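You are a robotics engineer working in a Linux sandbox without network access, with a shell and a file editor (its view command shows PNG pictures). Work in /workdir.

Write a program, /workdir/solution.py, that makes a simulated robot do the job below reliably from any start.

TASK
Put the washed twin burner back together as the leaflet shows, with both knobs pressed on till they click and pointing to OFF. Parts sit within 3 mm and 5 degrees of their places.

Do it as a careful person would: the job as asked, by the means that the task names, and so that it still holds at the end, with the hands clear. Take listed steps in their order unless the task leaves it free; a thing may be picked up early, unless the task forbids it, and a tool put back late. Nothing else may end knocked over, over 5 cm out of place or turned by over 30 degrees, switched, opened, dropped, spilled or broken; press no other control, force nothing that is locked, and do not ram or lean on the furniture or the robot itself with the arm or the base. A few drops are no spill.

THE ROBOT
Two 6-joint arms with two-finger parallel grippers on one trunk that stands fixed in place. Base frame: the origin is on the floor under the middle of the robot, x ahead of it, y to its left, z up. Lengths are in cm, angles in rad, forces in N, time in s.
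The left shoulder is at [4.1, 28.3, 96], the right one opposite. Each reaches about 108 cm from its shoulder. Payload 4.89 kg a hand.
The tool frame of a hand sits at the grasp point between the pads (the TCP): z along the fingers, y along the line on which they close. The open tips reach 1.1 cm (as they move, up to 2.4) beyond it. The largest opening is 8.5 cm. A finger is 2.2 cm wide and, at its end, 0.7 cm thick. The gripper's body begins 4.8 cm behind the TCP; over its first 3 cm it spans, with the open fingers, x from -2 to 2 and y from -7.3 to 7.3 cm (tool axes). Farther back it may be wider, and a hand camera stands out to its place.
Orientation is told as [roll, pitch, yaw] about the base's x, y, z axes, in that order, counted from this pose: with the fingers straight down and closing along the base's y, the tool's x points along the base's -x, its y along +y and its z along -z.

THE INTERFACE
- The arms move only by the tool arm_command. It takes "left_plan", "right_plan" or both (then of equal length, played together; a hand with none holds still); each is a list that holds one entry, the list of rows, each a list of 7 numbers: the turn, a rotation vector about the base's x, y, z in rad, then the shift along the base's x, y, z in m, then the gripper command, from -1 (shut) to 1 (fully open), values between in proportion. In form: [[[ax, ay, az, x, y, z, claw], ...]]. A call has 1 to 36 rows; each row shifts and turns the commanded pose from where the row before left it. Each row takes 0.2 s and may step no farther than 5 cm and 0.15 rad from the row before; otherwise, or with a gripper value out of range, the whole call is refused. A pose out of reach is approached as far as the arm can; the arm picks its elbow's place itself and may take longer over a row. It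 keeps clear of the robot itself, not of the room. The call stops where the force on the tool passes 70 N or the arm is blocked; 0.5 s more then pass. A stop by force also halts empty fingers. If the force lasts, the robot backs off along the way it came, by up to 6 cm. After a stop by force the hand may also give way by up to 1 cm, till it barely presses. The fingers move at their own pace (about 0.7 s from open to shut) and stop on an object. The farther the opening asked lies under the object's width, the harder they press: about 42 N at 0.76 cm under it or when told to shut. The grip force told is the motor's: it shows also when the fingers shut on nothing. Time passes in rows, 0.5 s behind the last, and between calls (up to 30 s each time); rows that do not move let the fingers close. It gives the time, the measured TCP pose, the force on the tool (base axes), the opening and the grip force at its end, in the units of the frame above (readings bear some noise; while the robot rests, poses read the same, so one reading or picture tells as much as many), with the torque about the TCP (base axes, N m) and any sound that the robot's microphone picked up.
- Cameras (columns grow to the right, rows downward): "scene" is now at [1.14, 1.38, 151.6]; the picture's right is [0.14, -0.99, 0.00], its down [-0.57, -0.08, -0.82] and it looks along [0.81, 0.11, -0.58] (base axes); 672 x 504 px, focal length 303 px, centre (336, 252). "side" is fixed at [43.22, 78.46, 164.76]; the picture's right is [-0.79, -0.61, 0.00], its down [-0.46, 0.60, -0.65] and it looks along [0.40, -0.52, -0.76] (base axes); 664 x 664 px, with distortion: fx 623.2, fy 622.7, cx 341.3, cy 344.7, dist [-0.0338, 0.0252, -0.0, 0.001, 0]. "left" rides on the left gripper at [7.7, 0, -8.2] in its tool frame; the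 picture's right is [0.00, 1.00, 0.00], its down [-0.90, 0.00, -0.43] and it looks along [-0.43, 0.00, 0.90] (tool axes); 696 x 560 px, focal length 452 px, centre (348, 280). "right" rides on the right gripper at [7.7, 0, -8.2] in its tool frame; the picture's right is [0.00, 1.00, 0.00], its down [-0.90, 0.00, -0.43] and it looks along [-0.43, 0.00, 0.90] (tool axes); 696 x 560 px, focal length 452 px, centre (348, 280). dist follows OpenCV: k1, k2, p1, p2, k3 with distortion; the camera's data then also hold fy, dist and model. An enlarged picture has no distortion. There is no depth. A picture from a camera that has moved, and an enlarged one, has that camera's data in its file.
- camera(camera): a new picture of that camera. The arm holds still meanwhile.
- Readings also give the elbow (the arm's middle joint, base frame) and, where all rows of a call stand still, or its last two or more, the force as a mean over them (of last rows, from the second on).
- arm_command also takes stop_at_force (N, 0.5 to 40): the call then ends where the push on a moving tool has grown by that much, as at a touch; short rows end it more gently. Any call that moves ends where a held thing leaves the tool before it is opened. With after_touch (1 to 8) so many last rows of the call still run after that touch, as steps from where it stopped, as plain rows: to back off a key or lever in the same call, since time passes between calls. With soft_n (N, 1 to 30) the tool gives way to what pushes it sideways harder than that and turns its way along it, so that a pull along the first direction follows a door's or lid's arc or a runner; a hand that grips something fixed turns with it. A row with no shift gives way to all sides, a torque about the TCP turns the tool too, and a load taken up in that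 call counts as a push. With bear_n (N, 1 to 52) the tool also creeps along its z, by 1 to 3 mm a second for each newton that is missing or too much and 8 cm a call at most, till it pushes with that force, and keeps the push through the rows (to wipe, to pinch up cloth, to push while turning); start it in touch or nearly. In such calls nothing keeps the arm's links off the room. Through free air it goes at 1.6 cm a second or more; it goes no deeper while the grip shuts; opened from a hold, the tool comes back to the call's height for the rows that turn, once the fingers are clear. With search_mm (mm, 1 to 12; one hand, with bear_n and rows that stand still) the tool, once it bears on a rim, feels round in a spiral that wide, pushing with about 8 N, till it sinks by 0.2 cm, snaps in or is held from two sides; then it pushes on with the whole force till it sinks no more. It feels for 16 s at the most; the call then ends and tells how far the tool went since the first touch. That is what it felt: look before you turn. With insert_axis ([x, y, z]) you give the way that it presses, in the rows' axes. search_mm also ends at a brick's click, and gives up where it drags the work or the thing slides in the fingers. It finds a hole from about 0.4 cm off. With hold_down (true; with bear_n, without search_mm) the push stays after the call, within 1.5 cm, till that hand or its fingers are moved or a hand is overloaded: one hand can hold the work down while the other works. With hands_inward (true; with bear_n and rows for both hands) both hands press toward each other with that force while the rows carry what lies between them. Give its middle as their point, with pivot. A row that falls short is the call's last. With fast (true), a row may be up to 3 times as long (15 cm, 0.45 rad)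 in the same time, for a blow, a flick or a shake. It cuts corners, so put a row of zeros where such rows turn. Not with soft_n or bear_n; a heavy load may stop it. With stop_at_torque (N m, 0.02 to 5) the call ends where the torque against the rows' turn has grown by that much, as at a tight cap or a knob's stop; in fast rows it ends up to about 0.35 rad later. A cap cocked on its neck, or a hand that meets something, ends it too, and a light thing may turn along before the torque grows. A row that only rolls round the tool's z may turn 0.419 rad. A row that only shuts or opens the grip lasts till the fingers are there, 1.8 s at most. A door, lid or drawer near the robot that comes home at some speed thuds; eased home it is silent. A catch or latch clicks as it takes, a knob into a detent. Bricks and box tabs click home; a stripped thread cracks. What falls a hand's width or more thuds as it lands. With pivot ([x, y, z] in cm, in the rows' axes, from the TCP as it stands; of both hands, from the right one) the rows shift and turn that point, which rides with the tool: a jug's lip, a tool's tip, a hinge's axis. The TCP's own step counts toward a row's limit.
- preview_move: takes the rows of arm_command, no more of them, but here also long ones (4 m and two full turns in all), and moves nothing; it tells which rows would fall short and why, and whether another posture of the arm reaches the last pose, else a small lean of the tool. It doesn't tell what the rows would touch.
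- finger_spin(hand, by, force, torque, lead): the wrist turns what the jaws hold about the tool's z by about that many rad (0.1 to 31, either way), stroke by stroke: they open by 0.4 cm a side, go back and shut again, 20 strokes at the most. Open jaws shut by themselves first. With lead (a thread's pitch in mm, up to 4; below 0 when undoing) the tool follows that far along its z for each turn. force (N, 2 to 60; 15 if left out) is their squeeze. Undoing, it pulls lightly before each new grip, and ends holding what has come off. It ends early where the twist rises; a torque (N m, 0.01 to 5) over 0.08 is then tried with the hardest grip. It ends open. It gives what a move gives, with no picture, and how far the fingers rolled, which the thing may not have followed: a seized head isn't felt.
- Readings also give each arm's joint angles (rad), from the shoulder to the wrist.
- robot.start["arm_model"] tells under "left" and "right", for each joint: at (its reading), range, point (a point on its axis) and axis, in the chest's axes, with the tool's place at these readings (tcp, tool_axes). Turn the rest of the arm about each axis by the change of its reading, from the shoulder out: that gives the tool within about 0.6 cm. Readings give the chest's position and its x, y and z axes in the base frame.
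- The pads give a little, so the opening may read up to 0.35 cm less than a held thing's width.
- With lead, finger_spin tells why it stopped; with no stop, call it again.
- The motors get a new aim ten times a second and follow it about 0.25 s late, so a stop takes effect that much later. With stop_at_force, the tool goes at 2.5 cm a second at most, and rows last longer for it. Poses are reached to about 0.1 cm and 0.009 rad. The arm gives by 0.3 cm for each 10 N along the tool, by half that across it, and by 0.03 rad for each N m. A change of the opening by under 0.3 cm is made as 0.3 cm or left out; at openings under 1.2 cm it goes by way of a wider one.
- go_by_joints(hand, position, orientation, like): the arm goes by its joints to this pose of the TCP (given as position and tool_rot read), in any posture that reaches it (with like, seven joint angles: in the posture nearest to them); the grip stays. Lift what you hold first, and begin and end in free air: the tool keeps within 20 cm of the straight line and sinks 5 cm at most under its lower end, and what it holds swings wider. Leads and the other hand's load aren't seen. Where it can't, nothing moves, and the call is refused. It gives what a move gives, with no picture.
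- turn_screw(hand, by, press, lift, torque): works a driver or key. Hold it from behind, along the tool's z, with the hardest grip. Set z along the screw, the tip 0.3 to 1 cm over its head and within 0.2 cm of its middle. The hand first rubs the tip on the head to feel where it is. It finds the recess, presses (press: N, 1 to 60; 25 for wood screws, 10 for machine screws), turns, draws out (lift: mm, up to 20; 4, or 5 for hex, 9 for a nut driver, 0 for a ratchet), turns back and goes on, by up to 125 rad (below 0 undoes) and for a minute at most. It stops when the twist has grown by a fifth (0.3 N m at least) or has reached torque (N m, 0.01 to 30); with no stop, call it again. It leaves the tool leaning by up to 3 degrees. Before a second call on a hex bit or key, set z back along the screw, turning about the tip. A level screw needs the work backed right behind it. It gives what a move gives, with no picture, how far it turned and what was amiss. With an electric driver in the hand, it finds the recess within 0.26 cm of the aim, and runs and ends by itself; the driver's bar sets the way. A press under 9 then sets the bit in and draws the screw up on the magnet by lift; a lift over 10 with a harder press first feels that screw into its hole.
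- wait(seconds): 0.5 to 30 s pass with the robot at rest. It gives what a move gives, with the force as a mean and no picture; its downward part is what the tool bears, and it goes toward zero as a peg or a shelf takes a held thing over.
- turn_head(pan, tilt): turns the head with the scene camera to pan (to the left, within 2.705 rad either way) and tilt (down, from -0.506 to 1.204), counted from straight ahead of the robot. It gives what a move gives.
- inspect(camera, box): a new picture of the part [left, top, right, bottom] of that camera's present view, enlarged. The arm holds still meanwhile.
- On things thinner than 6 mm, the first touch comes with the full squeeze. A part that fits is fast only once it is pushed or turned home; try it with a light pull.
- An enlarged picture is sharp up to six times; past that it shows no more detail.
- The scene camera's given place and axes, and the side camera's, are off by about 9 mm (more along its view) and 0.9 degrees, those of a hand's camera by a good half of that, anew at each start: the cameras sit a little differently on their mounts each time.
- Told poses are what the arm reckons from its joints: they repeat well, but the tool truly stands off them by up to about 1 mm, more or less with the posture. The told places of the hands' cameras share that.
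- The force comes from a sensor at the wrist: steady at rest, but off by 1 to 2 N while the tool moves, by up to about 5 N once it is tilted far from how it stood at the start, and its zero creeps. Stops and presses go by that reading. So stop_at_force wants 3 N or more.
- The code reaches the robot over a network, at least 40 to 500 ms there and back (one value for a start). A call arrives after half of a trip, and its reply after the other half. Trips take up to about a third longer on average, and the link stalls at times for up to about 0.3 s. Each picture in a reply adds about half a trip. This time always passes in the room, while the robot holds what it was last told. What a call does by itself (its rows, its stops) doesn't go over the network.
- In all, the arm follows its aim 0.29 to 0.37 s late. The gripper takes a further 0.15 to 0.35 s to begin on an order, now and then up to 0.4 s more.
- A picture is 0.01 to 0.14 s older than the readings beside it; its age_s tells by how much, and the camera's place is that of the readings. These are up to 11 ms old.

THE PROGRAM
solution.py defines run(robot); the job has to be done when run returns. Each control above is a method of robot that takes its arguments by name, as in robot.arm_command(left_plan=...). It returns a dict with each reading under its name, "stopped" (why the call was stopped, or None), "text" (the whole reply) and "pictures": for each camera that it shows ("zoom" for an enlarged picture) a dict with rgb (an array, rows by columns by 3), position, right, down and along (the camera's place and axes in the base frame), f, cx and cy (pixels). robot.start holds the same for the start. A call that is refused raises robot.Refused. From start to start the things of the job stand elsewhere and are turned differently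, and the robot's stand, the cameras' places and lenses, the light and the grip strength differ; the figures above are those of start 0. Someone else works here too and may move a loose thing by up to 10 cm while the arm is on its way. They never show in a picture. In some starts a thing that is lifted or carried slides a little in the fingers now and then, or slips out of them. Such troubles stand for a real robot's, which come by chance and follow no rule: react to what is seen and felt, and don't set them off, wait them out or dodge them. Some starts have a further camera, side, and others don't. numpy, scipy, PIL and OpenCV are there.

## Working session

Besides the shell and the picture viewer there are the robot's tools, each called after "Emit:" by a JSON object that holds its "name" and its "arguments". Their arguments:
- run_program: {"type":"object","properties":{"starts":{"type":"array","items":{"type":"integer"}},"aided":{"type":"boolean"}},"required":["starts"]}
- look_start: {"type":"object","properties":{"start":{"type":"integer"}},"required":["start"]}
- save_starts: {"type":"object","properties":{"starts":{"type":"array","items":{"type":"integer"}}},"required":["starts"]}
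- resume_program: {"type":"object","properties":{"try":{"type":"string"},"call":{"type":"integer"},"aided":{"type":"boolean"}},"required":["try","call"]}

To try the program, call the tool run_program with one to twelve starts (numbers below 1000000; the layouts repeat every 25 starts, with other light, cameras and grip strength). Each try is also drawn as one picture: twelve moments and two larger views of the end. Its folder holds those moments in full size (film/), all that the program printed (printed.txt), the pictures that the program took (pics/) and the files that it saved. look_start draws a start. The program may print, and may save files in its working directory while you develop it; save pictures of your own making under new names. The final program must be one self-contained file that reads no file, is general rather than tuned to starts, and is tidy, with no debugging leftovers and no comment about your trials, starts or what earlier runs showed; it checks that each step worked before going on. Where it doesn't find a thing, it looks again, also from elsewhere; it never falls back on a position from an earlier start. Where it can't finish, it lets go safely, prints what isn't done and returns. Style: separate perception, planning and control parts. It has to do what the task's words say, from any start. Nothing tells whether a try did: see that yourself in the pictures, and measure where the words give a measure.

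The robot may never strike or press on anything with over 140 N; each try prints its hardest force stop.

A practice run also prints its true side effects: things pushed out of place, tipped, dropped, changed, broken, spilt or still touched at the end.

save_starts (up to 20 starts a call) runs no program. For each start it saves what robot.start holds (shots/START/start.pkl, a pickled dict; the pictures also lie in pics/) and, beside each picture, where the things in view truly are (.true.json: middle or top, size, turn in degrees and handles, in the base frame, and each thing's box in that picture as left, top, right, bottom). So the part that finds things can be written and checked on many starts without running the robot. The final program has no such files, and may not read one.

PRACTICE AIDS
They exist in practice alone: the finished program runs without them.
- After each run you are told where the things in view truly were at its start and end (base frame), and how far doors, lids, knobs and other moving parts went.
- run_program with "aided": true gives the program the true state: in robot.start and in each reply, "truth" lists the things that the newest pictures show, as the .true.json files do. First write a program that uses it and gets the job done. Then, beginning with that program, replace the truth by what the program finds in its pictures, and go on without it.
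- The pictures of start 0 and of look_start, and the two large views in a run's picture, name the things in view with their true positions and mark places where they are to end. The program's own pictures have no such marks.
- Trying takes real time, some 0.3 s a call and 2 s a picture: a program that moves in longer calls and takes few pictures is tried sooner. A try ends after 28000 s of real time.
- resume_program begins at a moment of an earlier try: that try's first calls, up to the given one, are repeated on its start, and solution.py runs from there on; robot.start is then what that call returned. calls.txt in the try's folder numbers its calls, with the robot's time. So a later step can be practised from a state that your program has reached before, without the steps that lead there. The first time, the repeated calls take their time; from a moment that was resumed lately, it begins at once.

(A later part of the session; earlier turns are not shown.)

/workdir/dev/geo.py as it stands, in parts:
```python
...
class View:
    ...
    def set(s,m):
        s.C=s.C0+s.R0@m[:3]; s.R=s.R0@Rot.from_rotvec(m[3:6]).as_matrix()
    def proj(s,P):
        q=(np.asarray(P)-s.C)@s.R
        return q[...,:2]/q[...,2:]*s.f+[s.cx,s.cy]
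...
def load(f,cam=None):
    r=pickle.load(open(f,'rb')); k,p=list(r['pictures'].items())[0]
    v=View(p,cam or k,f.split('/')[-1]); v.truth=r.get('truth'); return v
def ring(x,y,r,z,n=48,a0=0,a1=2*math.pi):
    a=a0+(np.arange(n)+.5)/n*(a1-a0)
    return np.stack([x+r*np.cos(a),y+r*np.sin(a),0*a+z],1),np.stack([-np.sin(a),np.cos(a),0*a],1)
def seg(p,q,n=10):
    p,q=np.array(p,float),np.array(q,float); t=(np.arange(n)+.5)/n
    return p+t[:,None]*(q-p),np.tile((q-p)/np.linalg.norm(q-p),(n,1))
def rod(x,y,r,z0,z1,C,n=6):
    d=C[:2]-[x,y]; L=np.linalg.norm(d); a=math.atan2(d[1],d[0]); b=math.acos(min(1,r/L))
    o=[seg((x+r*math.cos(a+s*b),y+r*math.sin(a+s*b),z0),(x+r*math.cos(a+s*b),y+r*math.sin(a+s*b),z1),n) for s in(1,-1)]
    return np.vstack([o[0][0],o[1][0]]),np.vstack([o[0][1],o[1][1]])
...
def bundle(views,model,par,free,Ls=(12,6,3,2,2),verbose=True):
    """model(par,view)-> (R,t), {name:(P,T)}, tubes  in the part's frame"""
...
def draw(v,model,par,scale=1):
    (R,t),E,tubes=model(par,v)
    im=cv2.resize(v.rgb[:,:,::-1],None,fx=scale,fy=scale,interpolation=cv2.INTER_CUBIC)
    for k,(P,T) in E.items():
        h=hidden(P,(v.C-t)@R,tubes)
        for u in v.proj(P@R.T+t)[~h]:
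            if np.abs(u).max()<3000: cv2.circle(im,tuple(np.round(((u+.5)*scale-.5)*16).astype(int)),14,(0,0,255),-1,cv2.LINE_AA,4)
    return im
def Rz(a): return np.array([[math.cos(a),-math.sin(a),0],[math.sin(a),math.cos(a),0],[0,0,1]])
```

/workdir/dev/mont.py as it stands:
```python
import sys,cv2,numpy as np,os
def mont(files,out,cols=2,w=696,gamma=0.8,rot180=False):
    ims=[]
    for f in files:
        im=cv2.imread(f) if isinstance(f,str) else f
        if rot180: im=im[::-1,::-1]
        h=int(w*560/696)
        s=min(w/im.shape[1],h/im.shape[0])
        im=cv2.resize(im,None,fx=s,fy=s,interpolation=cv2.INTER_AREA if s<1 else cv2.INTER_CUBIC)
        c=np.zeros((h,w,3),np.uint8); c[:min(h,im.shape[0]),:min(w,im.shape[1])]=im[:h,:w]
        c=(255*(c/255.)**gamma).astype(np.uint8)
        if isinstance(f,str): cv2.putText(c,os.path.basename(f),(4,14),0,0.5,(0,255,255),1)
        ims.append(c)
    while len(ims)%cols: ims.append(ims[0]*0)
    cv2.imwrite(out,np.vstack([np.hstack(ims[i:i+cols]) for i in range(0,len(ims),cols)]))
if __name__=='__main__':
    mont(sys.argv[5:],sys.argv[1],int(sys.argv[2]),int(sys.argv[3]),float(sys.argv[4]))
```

View /workdir/view/a.png

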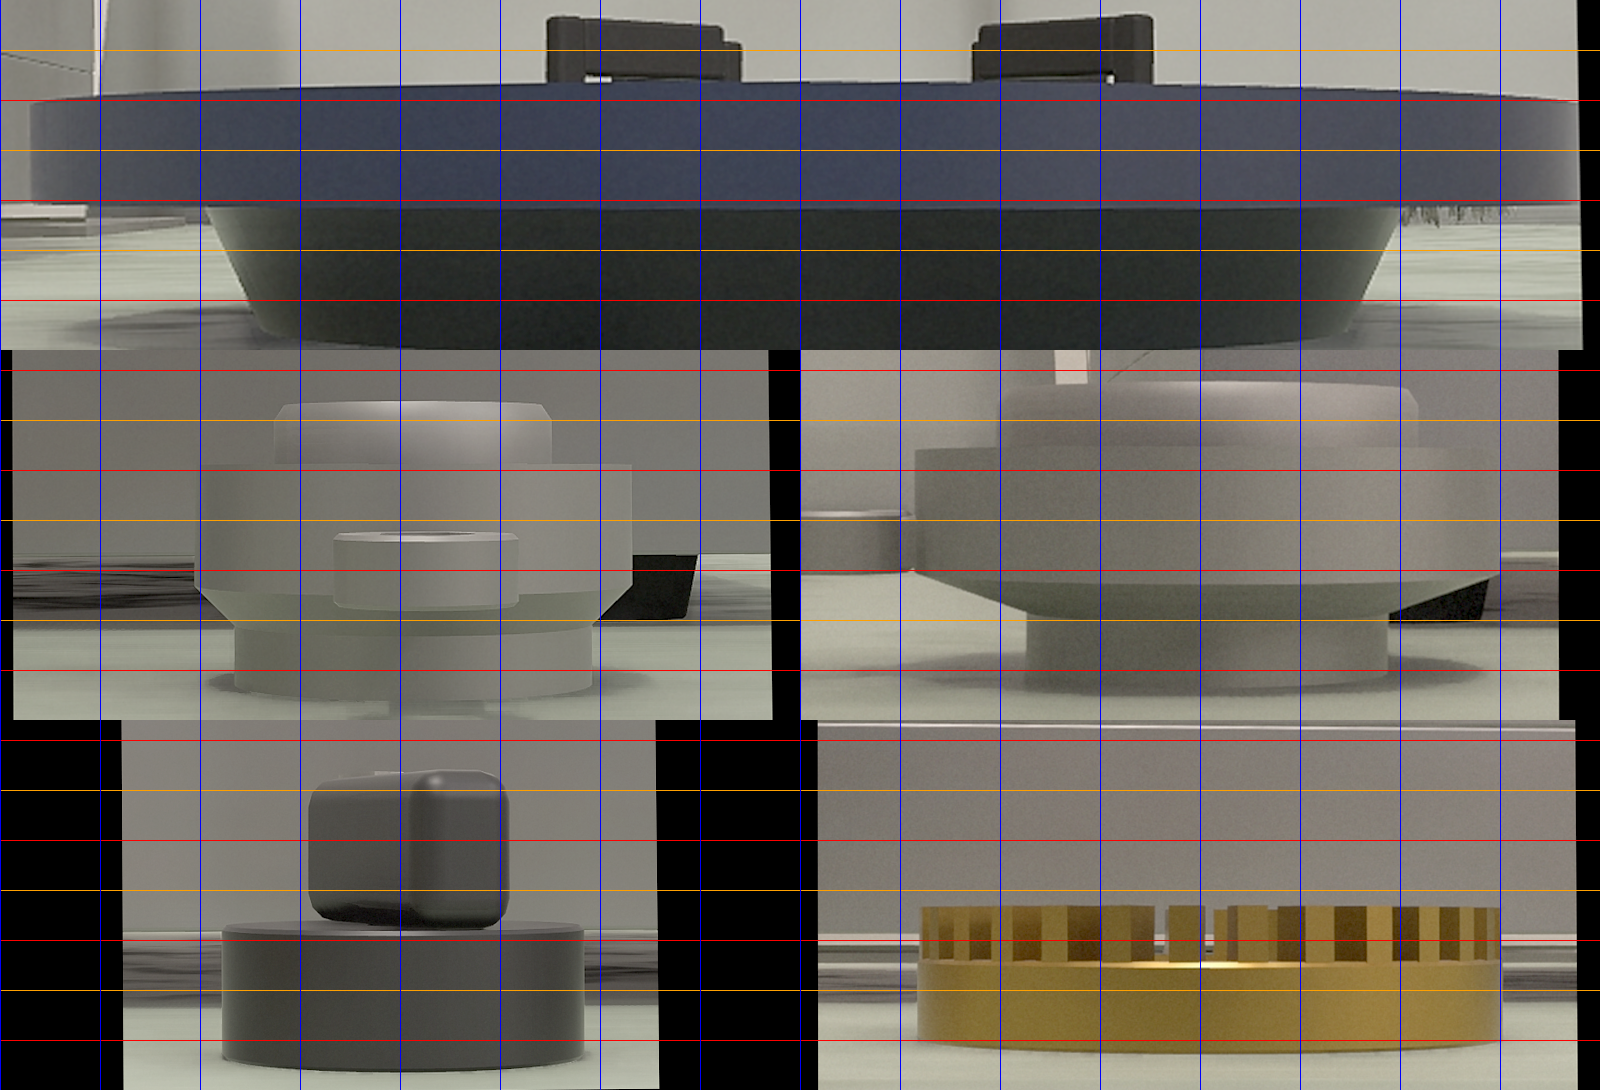

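View /workdir/view/b.png

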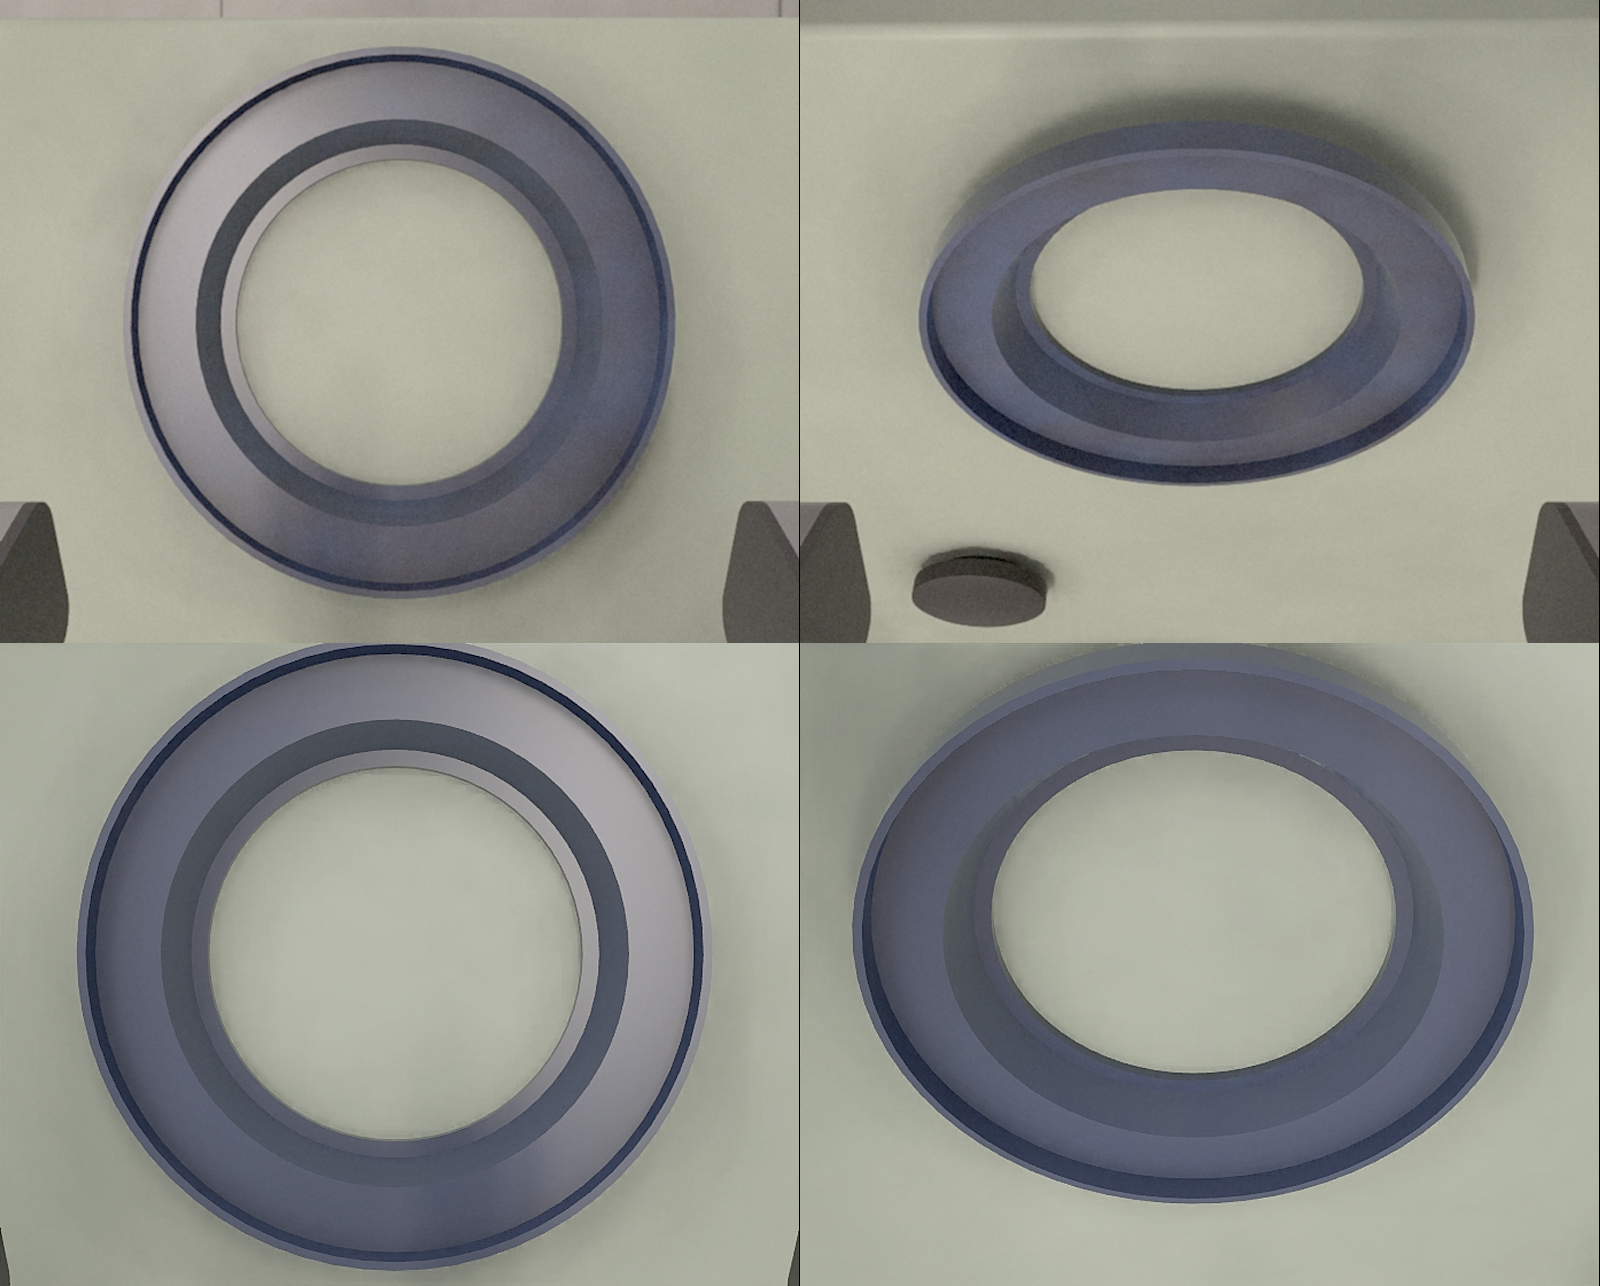

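```bash
cd /workdir; cat > dev/t4.py <<'E'
import sys,glob; sys.path.insert(0,'dev')
from geo import *
cal=pickle.load(open('dev/par0.pkl','rb'))
def L(f,cam):
    v=load(f,cam); v.set(np.array([cal[f'{cam}{i}'] for i in range(6)])); return v
def side(v,c,half,z0,z1,res):
    X,Z=np.meshgrid(np.arange(-half,half,res),np.arange(z1,z0,-res))
    P=np.stack([c[0]+X,c[1]+0*X,c[2]+Z],-1); u=v.proj(P).astype(np.float32)
    im=cv2.remap(v.rgb,u[...,0],u[...,1],cv2.INTER_CUBIC)[:,:,::-1].copy()
    im=(255*(im/255.)**0.6).astype(np.uint8)
    for z in np.arange(z0,z1,1): cv2.line(im,(0,int((z1-z)/res)),(im.shape[1],int((z1-z)/res)),(0,0,255) if z%5==0 else (0,160,255),1)
    for x in np.arange(-int(half),half,1): cv2.line(im,(int((x+half)/res),0),(int((x+half)/res),im.shape[0]),(0,0,255) if x%5==0 else (255,0,0),1)
    return im
B='runs/005_start0/'
ims=[side(L(B+f+'.pkl','right'),[62,18,102],10,-3,15,0.025) for f in['gripA1','gripA0.4','gripA-1','gripB']]
cv2.imwrite('view/a.png',np.vstack([np.hstack(ims[:2]),np.hstack(ims[2:])]))
A='runs/004_start0/';B='runs/006_start0/'
from mont import mont
out=[]
def fit(files,model,par,fixed=(),Ls=(8,4,3,2)):
    views=[L(*f) for f in files]; p={**{k:v for k,v in cal.items() if k[:4] in('left','righ')},**par}
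    p=bundle(views,model,p,[k for k in ('x','y','z','yaw') if k in par and k not in fixed],Ls=(12,8,4),verbose=False)
    p=bundle(views,model,p,[k for k in par if k not in fixed],Ls=Ls[1:],verbose=False)
    print({k:round(float(p[k]),3) for k in par})
    for v in views: out.append(draw(v,model,p))
fr=lambda p:(Rz(p.get('yaw',0)),np.array([p['x'],p['y'],p['z']]))
def pan(p,v):
    return fr(p),dict(a=ring(0,0,p['ro'],2.1,64),b=ring(0,0,p['rl'],2.1,64),c=ring(0,0,p['rh'],p['zh'],64),d=ring(0,0,p['rf'],p['zf'],64),e=ring(0,0,p['rl'],p['zf'],64),f=ring(0,0,p['rc'],p['zh'],64)),[(0,0,7.2,7.4,1.1,2.1),(0,0,5.7,7.4,1.1,1.3)]
fit([(A+'dp_top.pkl','left'),(A+'dp_obl.pkl','left')],pan,dict(x=68.5,y=48.8,z=74,ro=7.4,rl=7.2,rh=4.7,zh=.2,rf=5.65,zf=1.3,rc=5.15))
fit([(B+'dp_top.pkl','right'),(B+'dp_obl.pkl','right')],pan,dict(x=68.1,y=-29.8,z=73.9,ro=7.4,rl=7.2,rh=4.7,zh=.2,rf=5.65,zf=1.3,rc=5.15))
def head(p,v):
    return fr(p),dict(a=ring(0,0,p['ro'],p['zs'],64),b=ring(0,0,p['rb'],p['zt'],48),c=ring(0,0,p['ri'],p['zt'],48),d=ring(p['ex'],0,p['eo'],p['ez'],24),e=ring(p['ex'],0,p['ei'],p['ez'],24)),[(0,0,0,p['ro'],1,2.2),(0,0,1.3,p['rb']+.08,2,2.8)]
fit([(A+'lbh_top.pkl','left'),(A+'lbh_obl.pkl','left')],head,dict(x=68.05,y=29.1,z=74,yaw=math.radians(94),ro=2.9,zs=2.2,rb=1.98,zt=2.8,ri=1.25,ex=3.7,eo=.74,ez=1.6,ei=.42),['zs'])
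fit([(B+'sbh_top.pkl','right'),(B+'sbh_obl.pkl','right')],head,dict(x=68.75,y=-8.87,z=73.9,yaw=math.radians(182),ro=2.2,zs=2.2,rb=1.3,zt=2.8,ri=1.25,ex=3.7,eo=.74,ez=1.6,ei=.42),['zs'])
def stand(p,v):
    E=dict(a=ring(0,0,p['ro'],p['zr'],64),b=ring(0,0,p['ri'],p['zr'],64),c=ring(0,0,p['ri'],0,64),d=ring(0,0,p['ro'],0,64))
    for k in range(4):
        Q=Rz(k*math.pi/2)
        for s in(-1,1): E[f'p{k}{s}']=seg(Q@[4.5,s*p['w'],p['zt']],Q@[7.4,s*p['w'],p['zt']],8)
        E[f'i{k}']=seg(Q@[p['r0'],-.15,p['zt']],Q@[p['r0'],.15,p['zt']],3)
        E[f'o{k}']=seg(Q@[p['r1'],-.15,p['zt']],Q@[p['r1'],.15,p['zt']],3)
    return fr(p),E,[(0,0,p['ri'],p['ro'],0,p['zr'])]
fit([(B+'rps_top.pkl','right'),(B+'rps_obl.pkl','right')],stand,dict(x=99.4,y=-30.8,z=73.9,yaw=math.radians(43),ro=8.3,ri=7.6,zr=.9,w=.25,zt=4.75,r0=4.0,r1=8.25))
mont(out,'view/b.png',4,500,0.6)
E
python3 dev/t4.py
```

```text
{'x': 68.525, 'y': 48.783, 'z': 74.052, 'ro': 7.386, 'rl': 7.165, 'rh': 4.671, 'zh': 0.303, 'rf': 5.585, 'zf': 1.434, 'rc': 5.098}
{'x': 68.076, 'y': -29.754, 'z': 74.027, 'ro': 7.426, 'rl': 7.221, 'rh': 4.673, 'zh': 0.219, 'rf': 5.649, 'zf': 1.3, 'rc': 5.135}
{'x': 68.023, 'y': 29.124, 'z': 74.038, 'yaw': 1.632, 'ro': 2.902, 'zs': 2.2, 'rb': 2.001, 'zt': 2.798, 'ri': 1.272, 'ex': 3.7, 'eo': 0.744, 'ez': 1.602, 'ei': 0.412}
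{'x': 68.745, 'y': -8.952, 'z': 73.925, 'yaw': 3.174, 'ro': 2.219, 'zs': 2.2, 'rb': 1.284, 'zt': 2.798, 'ri': 1.284, 'ex': 3.74, 'eo': 0.746, 'ez': 1.62, 'ei': 0.418}
{'x': 99.36, 'y': -30.839, 'z': 73.964, 'yaw': 0.747, 'ro': 8.325, 'ri': 7.596, 'zr': 0.887, 'w': 0.298, 'zt': 4.658, 'r0': 4.009, 'r1': 8.425}
```

View /workdir/view/a.png

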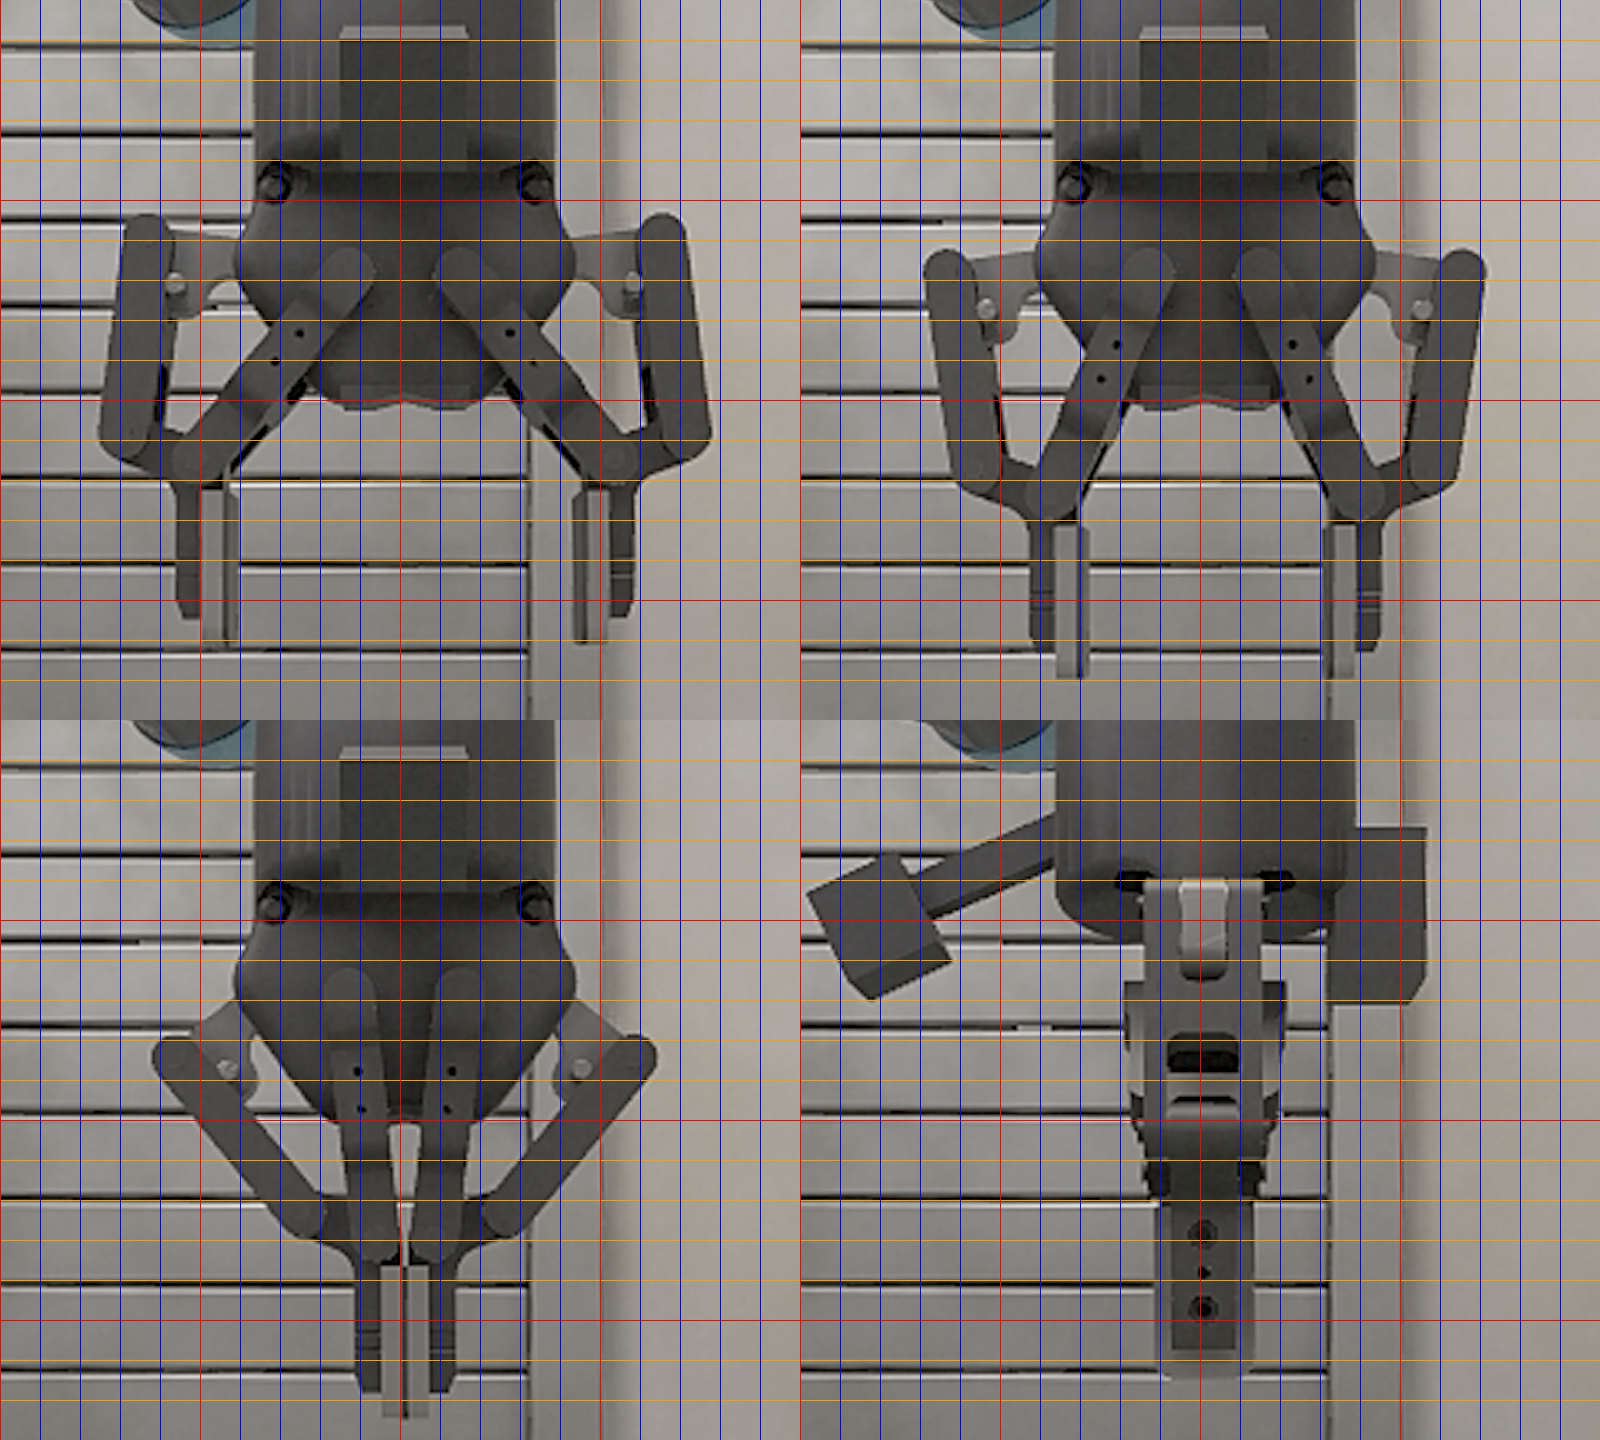

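View /workdir/view/b.png

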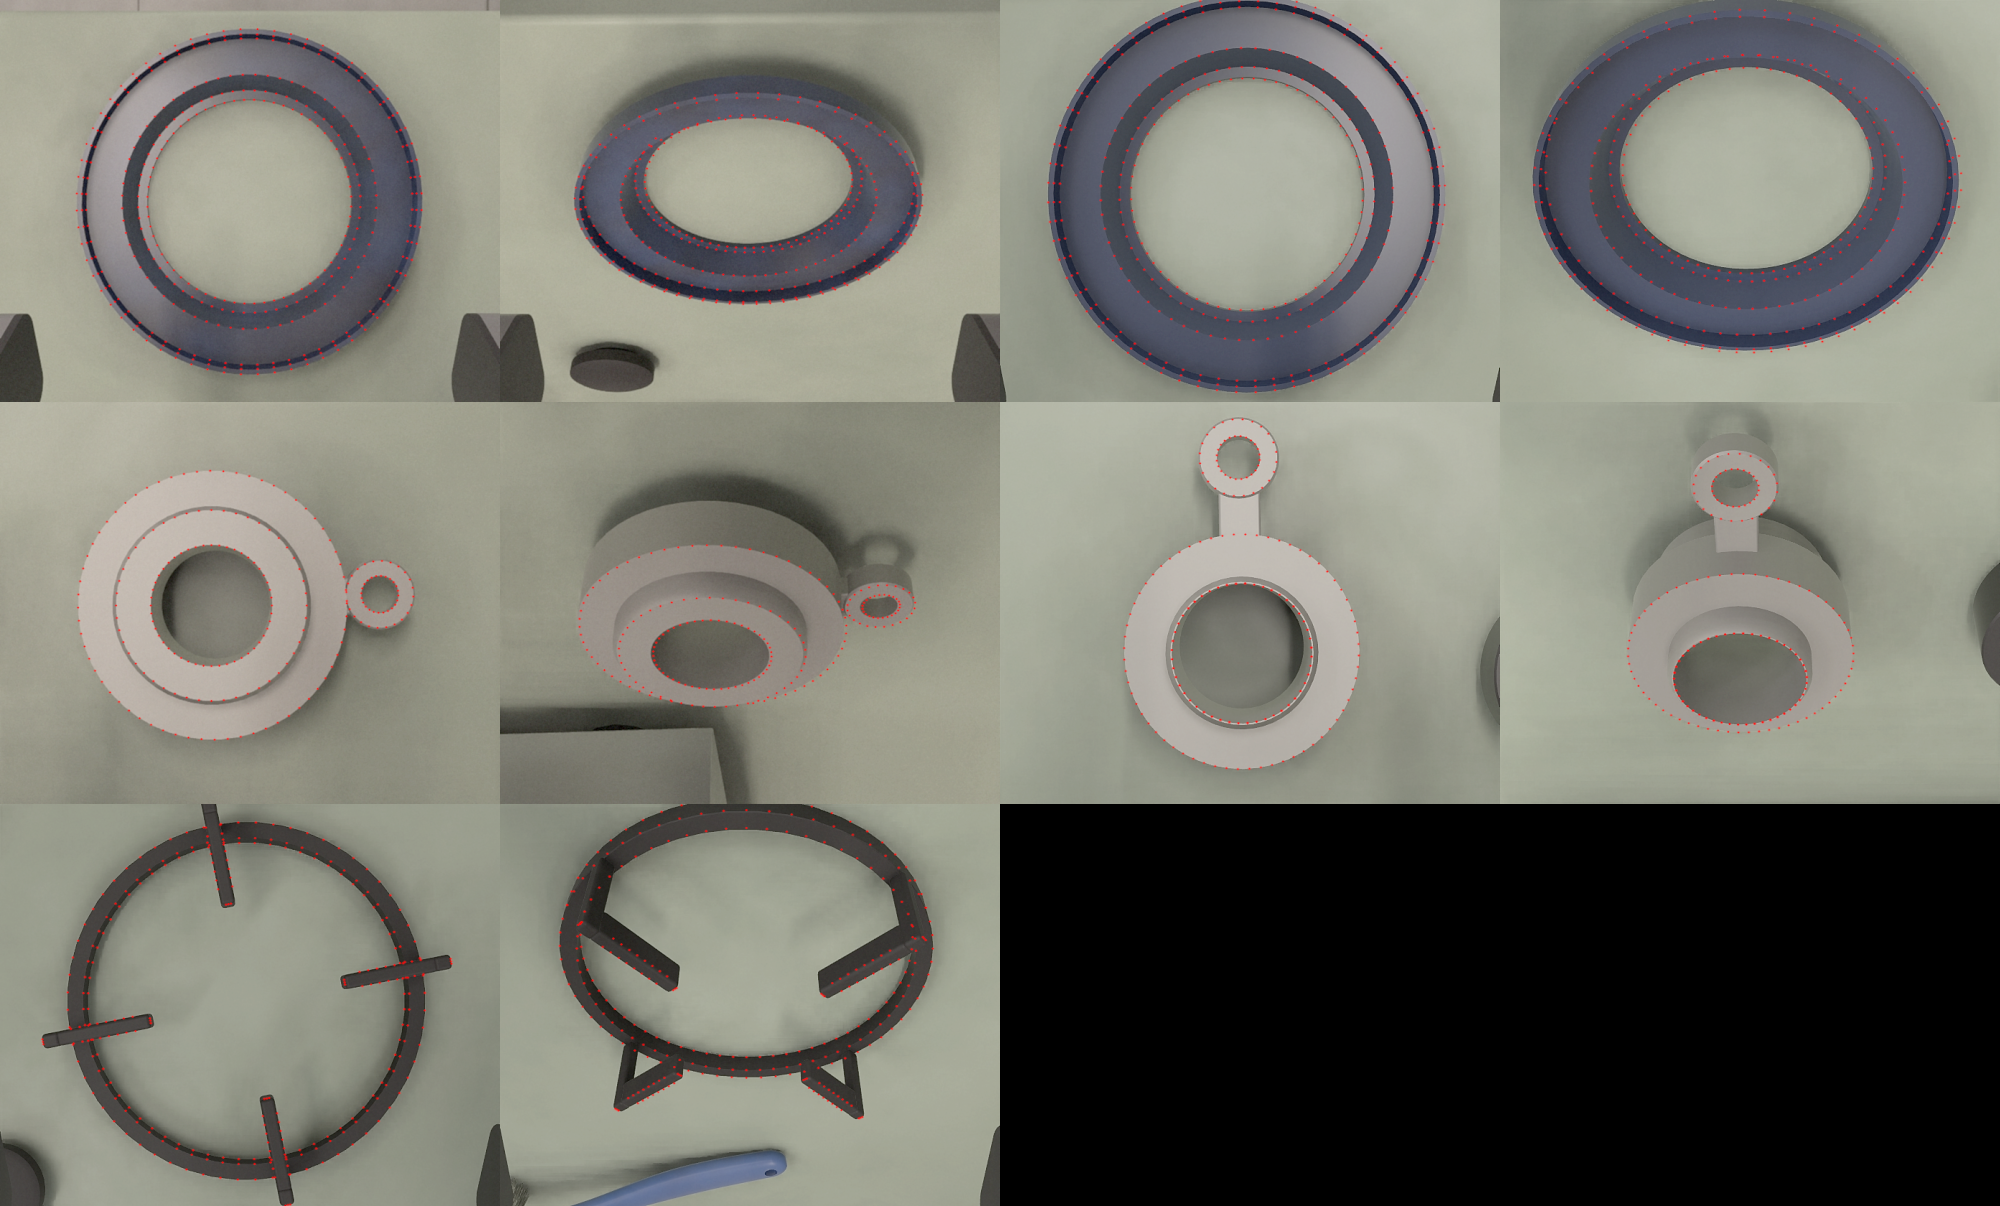

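```bash
cd /workdir; cat > dev/t5.py <<'E'
import sys,glob; sys.path.insert(0,'dev')
from geo import *
cal=pickle.load(open('dev/par0.pkl','rb'))
def L(f,cam):
    v=load(f,cam); v.set(np.array([cal[f'{cam}{i}'] for i in range(6)])); return v
A='runs/004_start0/';B='runs/006_start0/'
from mont import mont
out=[]
def fit(files,model,par,fixed=(),Ls=(8,4,3,2),first=(12,8,4)):
    views=[L(*f) for f in files]; p={**{k:v for k,v in cal.items() if k[:4] in('left','righ')},**par}
    p=bundle(views,model,p,[k for k in ('x','y','z','yaw') if k in par and k not in fixed],Ls=first,verbose=False)
    p=bundle(views,model,p,[k for k in par if k not in fixed],Ls=Ls[1:],verbose=False)
    print({k:round(float(p[k]),3) for k in par})
    for v in views: out.append(draw(v,model,p))
fr=lambda p:(Rz(p.get('yaw',0)),np.array([p['x'],p['y'],p['z']]))
def ringm(n):
  def m(p,v):
    E=dict(a=ring(0,0,p['ro'],0,64),b=ring(0,0,p['ri'],0,64))
    for k in range(n):
        Q=Rz(k*2*math.pi/n)
        for s in(-1,1): E[f'p{k}{s}']=seg(Q@[p['r0']+.1,s*p['w'],p['zt']],Q@[p['r1']-.1,s*p['w'],p['zt']],2)
        E[f'i{k}']=seg(Q@[p['r0'],-.1,p['zt']],Q@[p['r0'],.1,p['zt']],1)
        E[f'o{k}']=seg(Q@[p['r1'],-.1,p['zt']],Q@[p['r1'],.1,p['zt']],1)
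    return fr(p),E,[(0,0,p['ri'],p['ro'],0,1.2)]
  return m
for nm,c,R in [('lfr',(65.8,6.1),2.9),('sfr',(67.2,14.5),2.2)]:
    v=L(A+nm+'_obl.pkl','left'); a=np.arange(720)*np.pi/360
    u=v.proj(np.stack([c[0]+(R-.35)*np.cos(a),c[1]+(R-.35)*np.sin(a),0*a+75.33],1)).astype(np.float32)
    s=cv2.remap(v.img,u[None,:,0],u[None,:,1],1)[0].sum(1); F=np.fft.rfft(s); n=np.abs(F[10:40]).argmax()+10
    print(nm,'teeth',n,-np.angle(F[n])/n)
    fit([(A+nm+'_top.pkl','left'),(A+nm+'_obl.pkl','left')],ringm(n),dict(x=c[0],y=c[1],z=74.03,yaw=-np.angle(F[n])/n,ro=R,ri=R-.75,r0=R-.72,r1=R,w=.15,zt=1.3),first=(4,3))
def cap(p,v): return fr(p),dict(a=ring(0,0,p['ro'],.6,64),b=ring(0,0,p['rt'],p['zt'],64)),[(0,0,0,p['ro'],.6,1.35)]
fit([(A+'lbc_top.pkl','left'),(A+'lbc_obl.pkl','left')],cap,dict(x=87.7,y=39.1,z=74.03,ro=2.9,rt=2.85,zt=1.4))
def knob(p,v):
    E=dict(a=ring(0,0,p['ro'],0,48),b=ring(0,0,p['ro'],p['zb'],32,.5,math.pi-.5),c=ring(0,0,p['ro'],p['zb'],32,math.pi+.5,2*math.pi-.5))
    c=[(p['m0'],-p['mw'],p['zm']),(p['m1'],-p['mw'],p['zm']),(p['m1'],p['mw'],p['zm']),(p['m0'],p['mw'],p['zm'])]
    for i in range(4): E[f'm{i}']=seg(c[i],c[(i+1)%4],8 if i%2==0 else 3)
    return fr(p),E,[(0,0,0,p['ro'],0,1.25)]
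fit([(A+'bk_top.pkl','left'),(A+'bk_obl.pkl','left')],knob,dict(x=67.8,y=22,z=74.03,yaw=math.radians(-15),ro=1.8,zb=1.25,m0=.4,m1=1.6,mw=.16,zm=2.82))
def spin(p,v):
    R,t=fr(p); C=(v.C-t)@R; E={}; tb=[]
    for s in(-1,1):
        x=s*p['kx']
        E[f'w{s}']=ring(x,0,p['rw'],p['zw'],32); E[f't{s}']=ring(x,0,p['rt'],p['zt'],16); E[f'r{s}']=rod(x,0,p['r'],.5,1.4,C); E[f'b{s}']=ring(x,0,p['rw'],0,32)
        tb+=[(x,0,0,.3,0,1.6),(x,0,0,p['rw'],0,.3)]
    return (R,t),E,tb
fit([(A+'spind.pkl','left'),(A+'spind2.pkl','left')],spin,dict(x=87.884-8.9*math.cos(.0677),y=7.854-8.9*math.sin(.0677),z=81,yaw=-1.5031,kx=4.5,rw=.9,zw=.3,rt=.2,zt=1.7,r=.3),first=(5,4))
mont(out,'view/b.png',4,480,0.6)
E
python3 dev/t5.py
```

```text
lfr teeth 28 0.01478152402809688
{'x': 65.801, 'y': 6.073, 'z': 73.998, 'yaw': 0.013, 'ro': 2.915, 'ri': 2.206, 'r0': 2.186, 'r1': 2.875, 'w': 0.137, 'zt': 1.31}
sfr teeth 23 -0.046134083167366356
{'x': 67.205, 'y': 14.483, 'z': 74.038, 'yaw': -0.035, 'ro': 2.195, 'ri': 1.515, 'r0': 1.475, 'r1': 2.162, 'w': 0.133, 'zt': 1.253}
{'x': 87.72, 'y': 39.105, 'z': 74.043, 'ro': 2.882, 'rt': 2.894, 'zt': 1.359}
{'x': 67.794, 'y': 21.938, 'z': 74.0, 'yaw': -0.238, 'ro': 1.785, 'zb': 1.254, 'm0': 0.395, 'm1': 1.561, 'mw': 0.157, 'zm': 2.884}
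{'x': 78.993, 'y': 7.245, 'z': 81.011, 'yaw': -1.501, 'kx': 4.527, 'rw': 0.907, 'zw': 0.286, 'rt': 0.195, 'zt': 1.541, 'r': 0.296}
```

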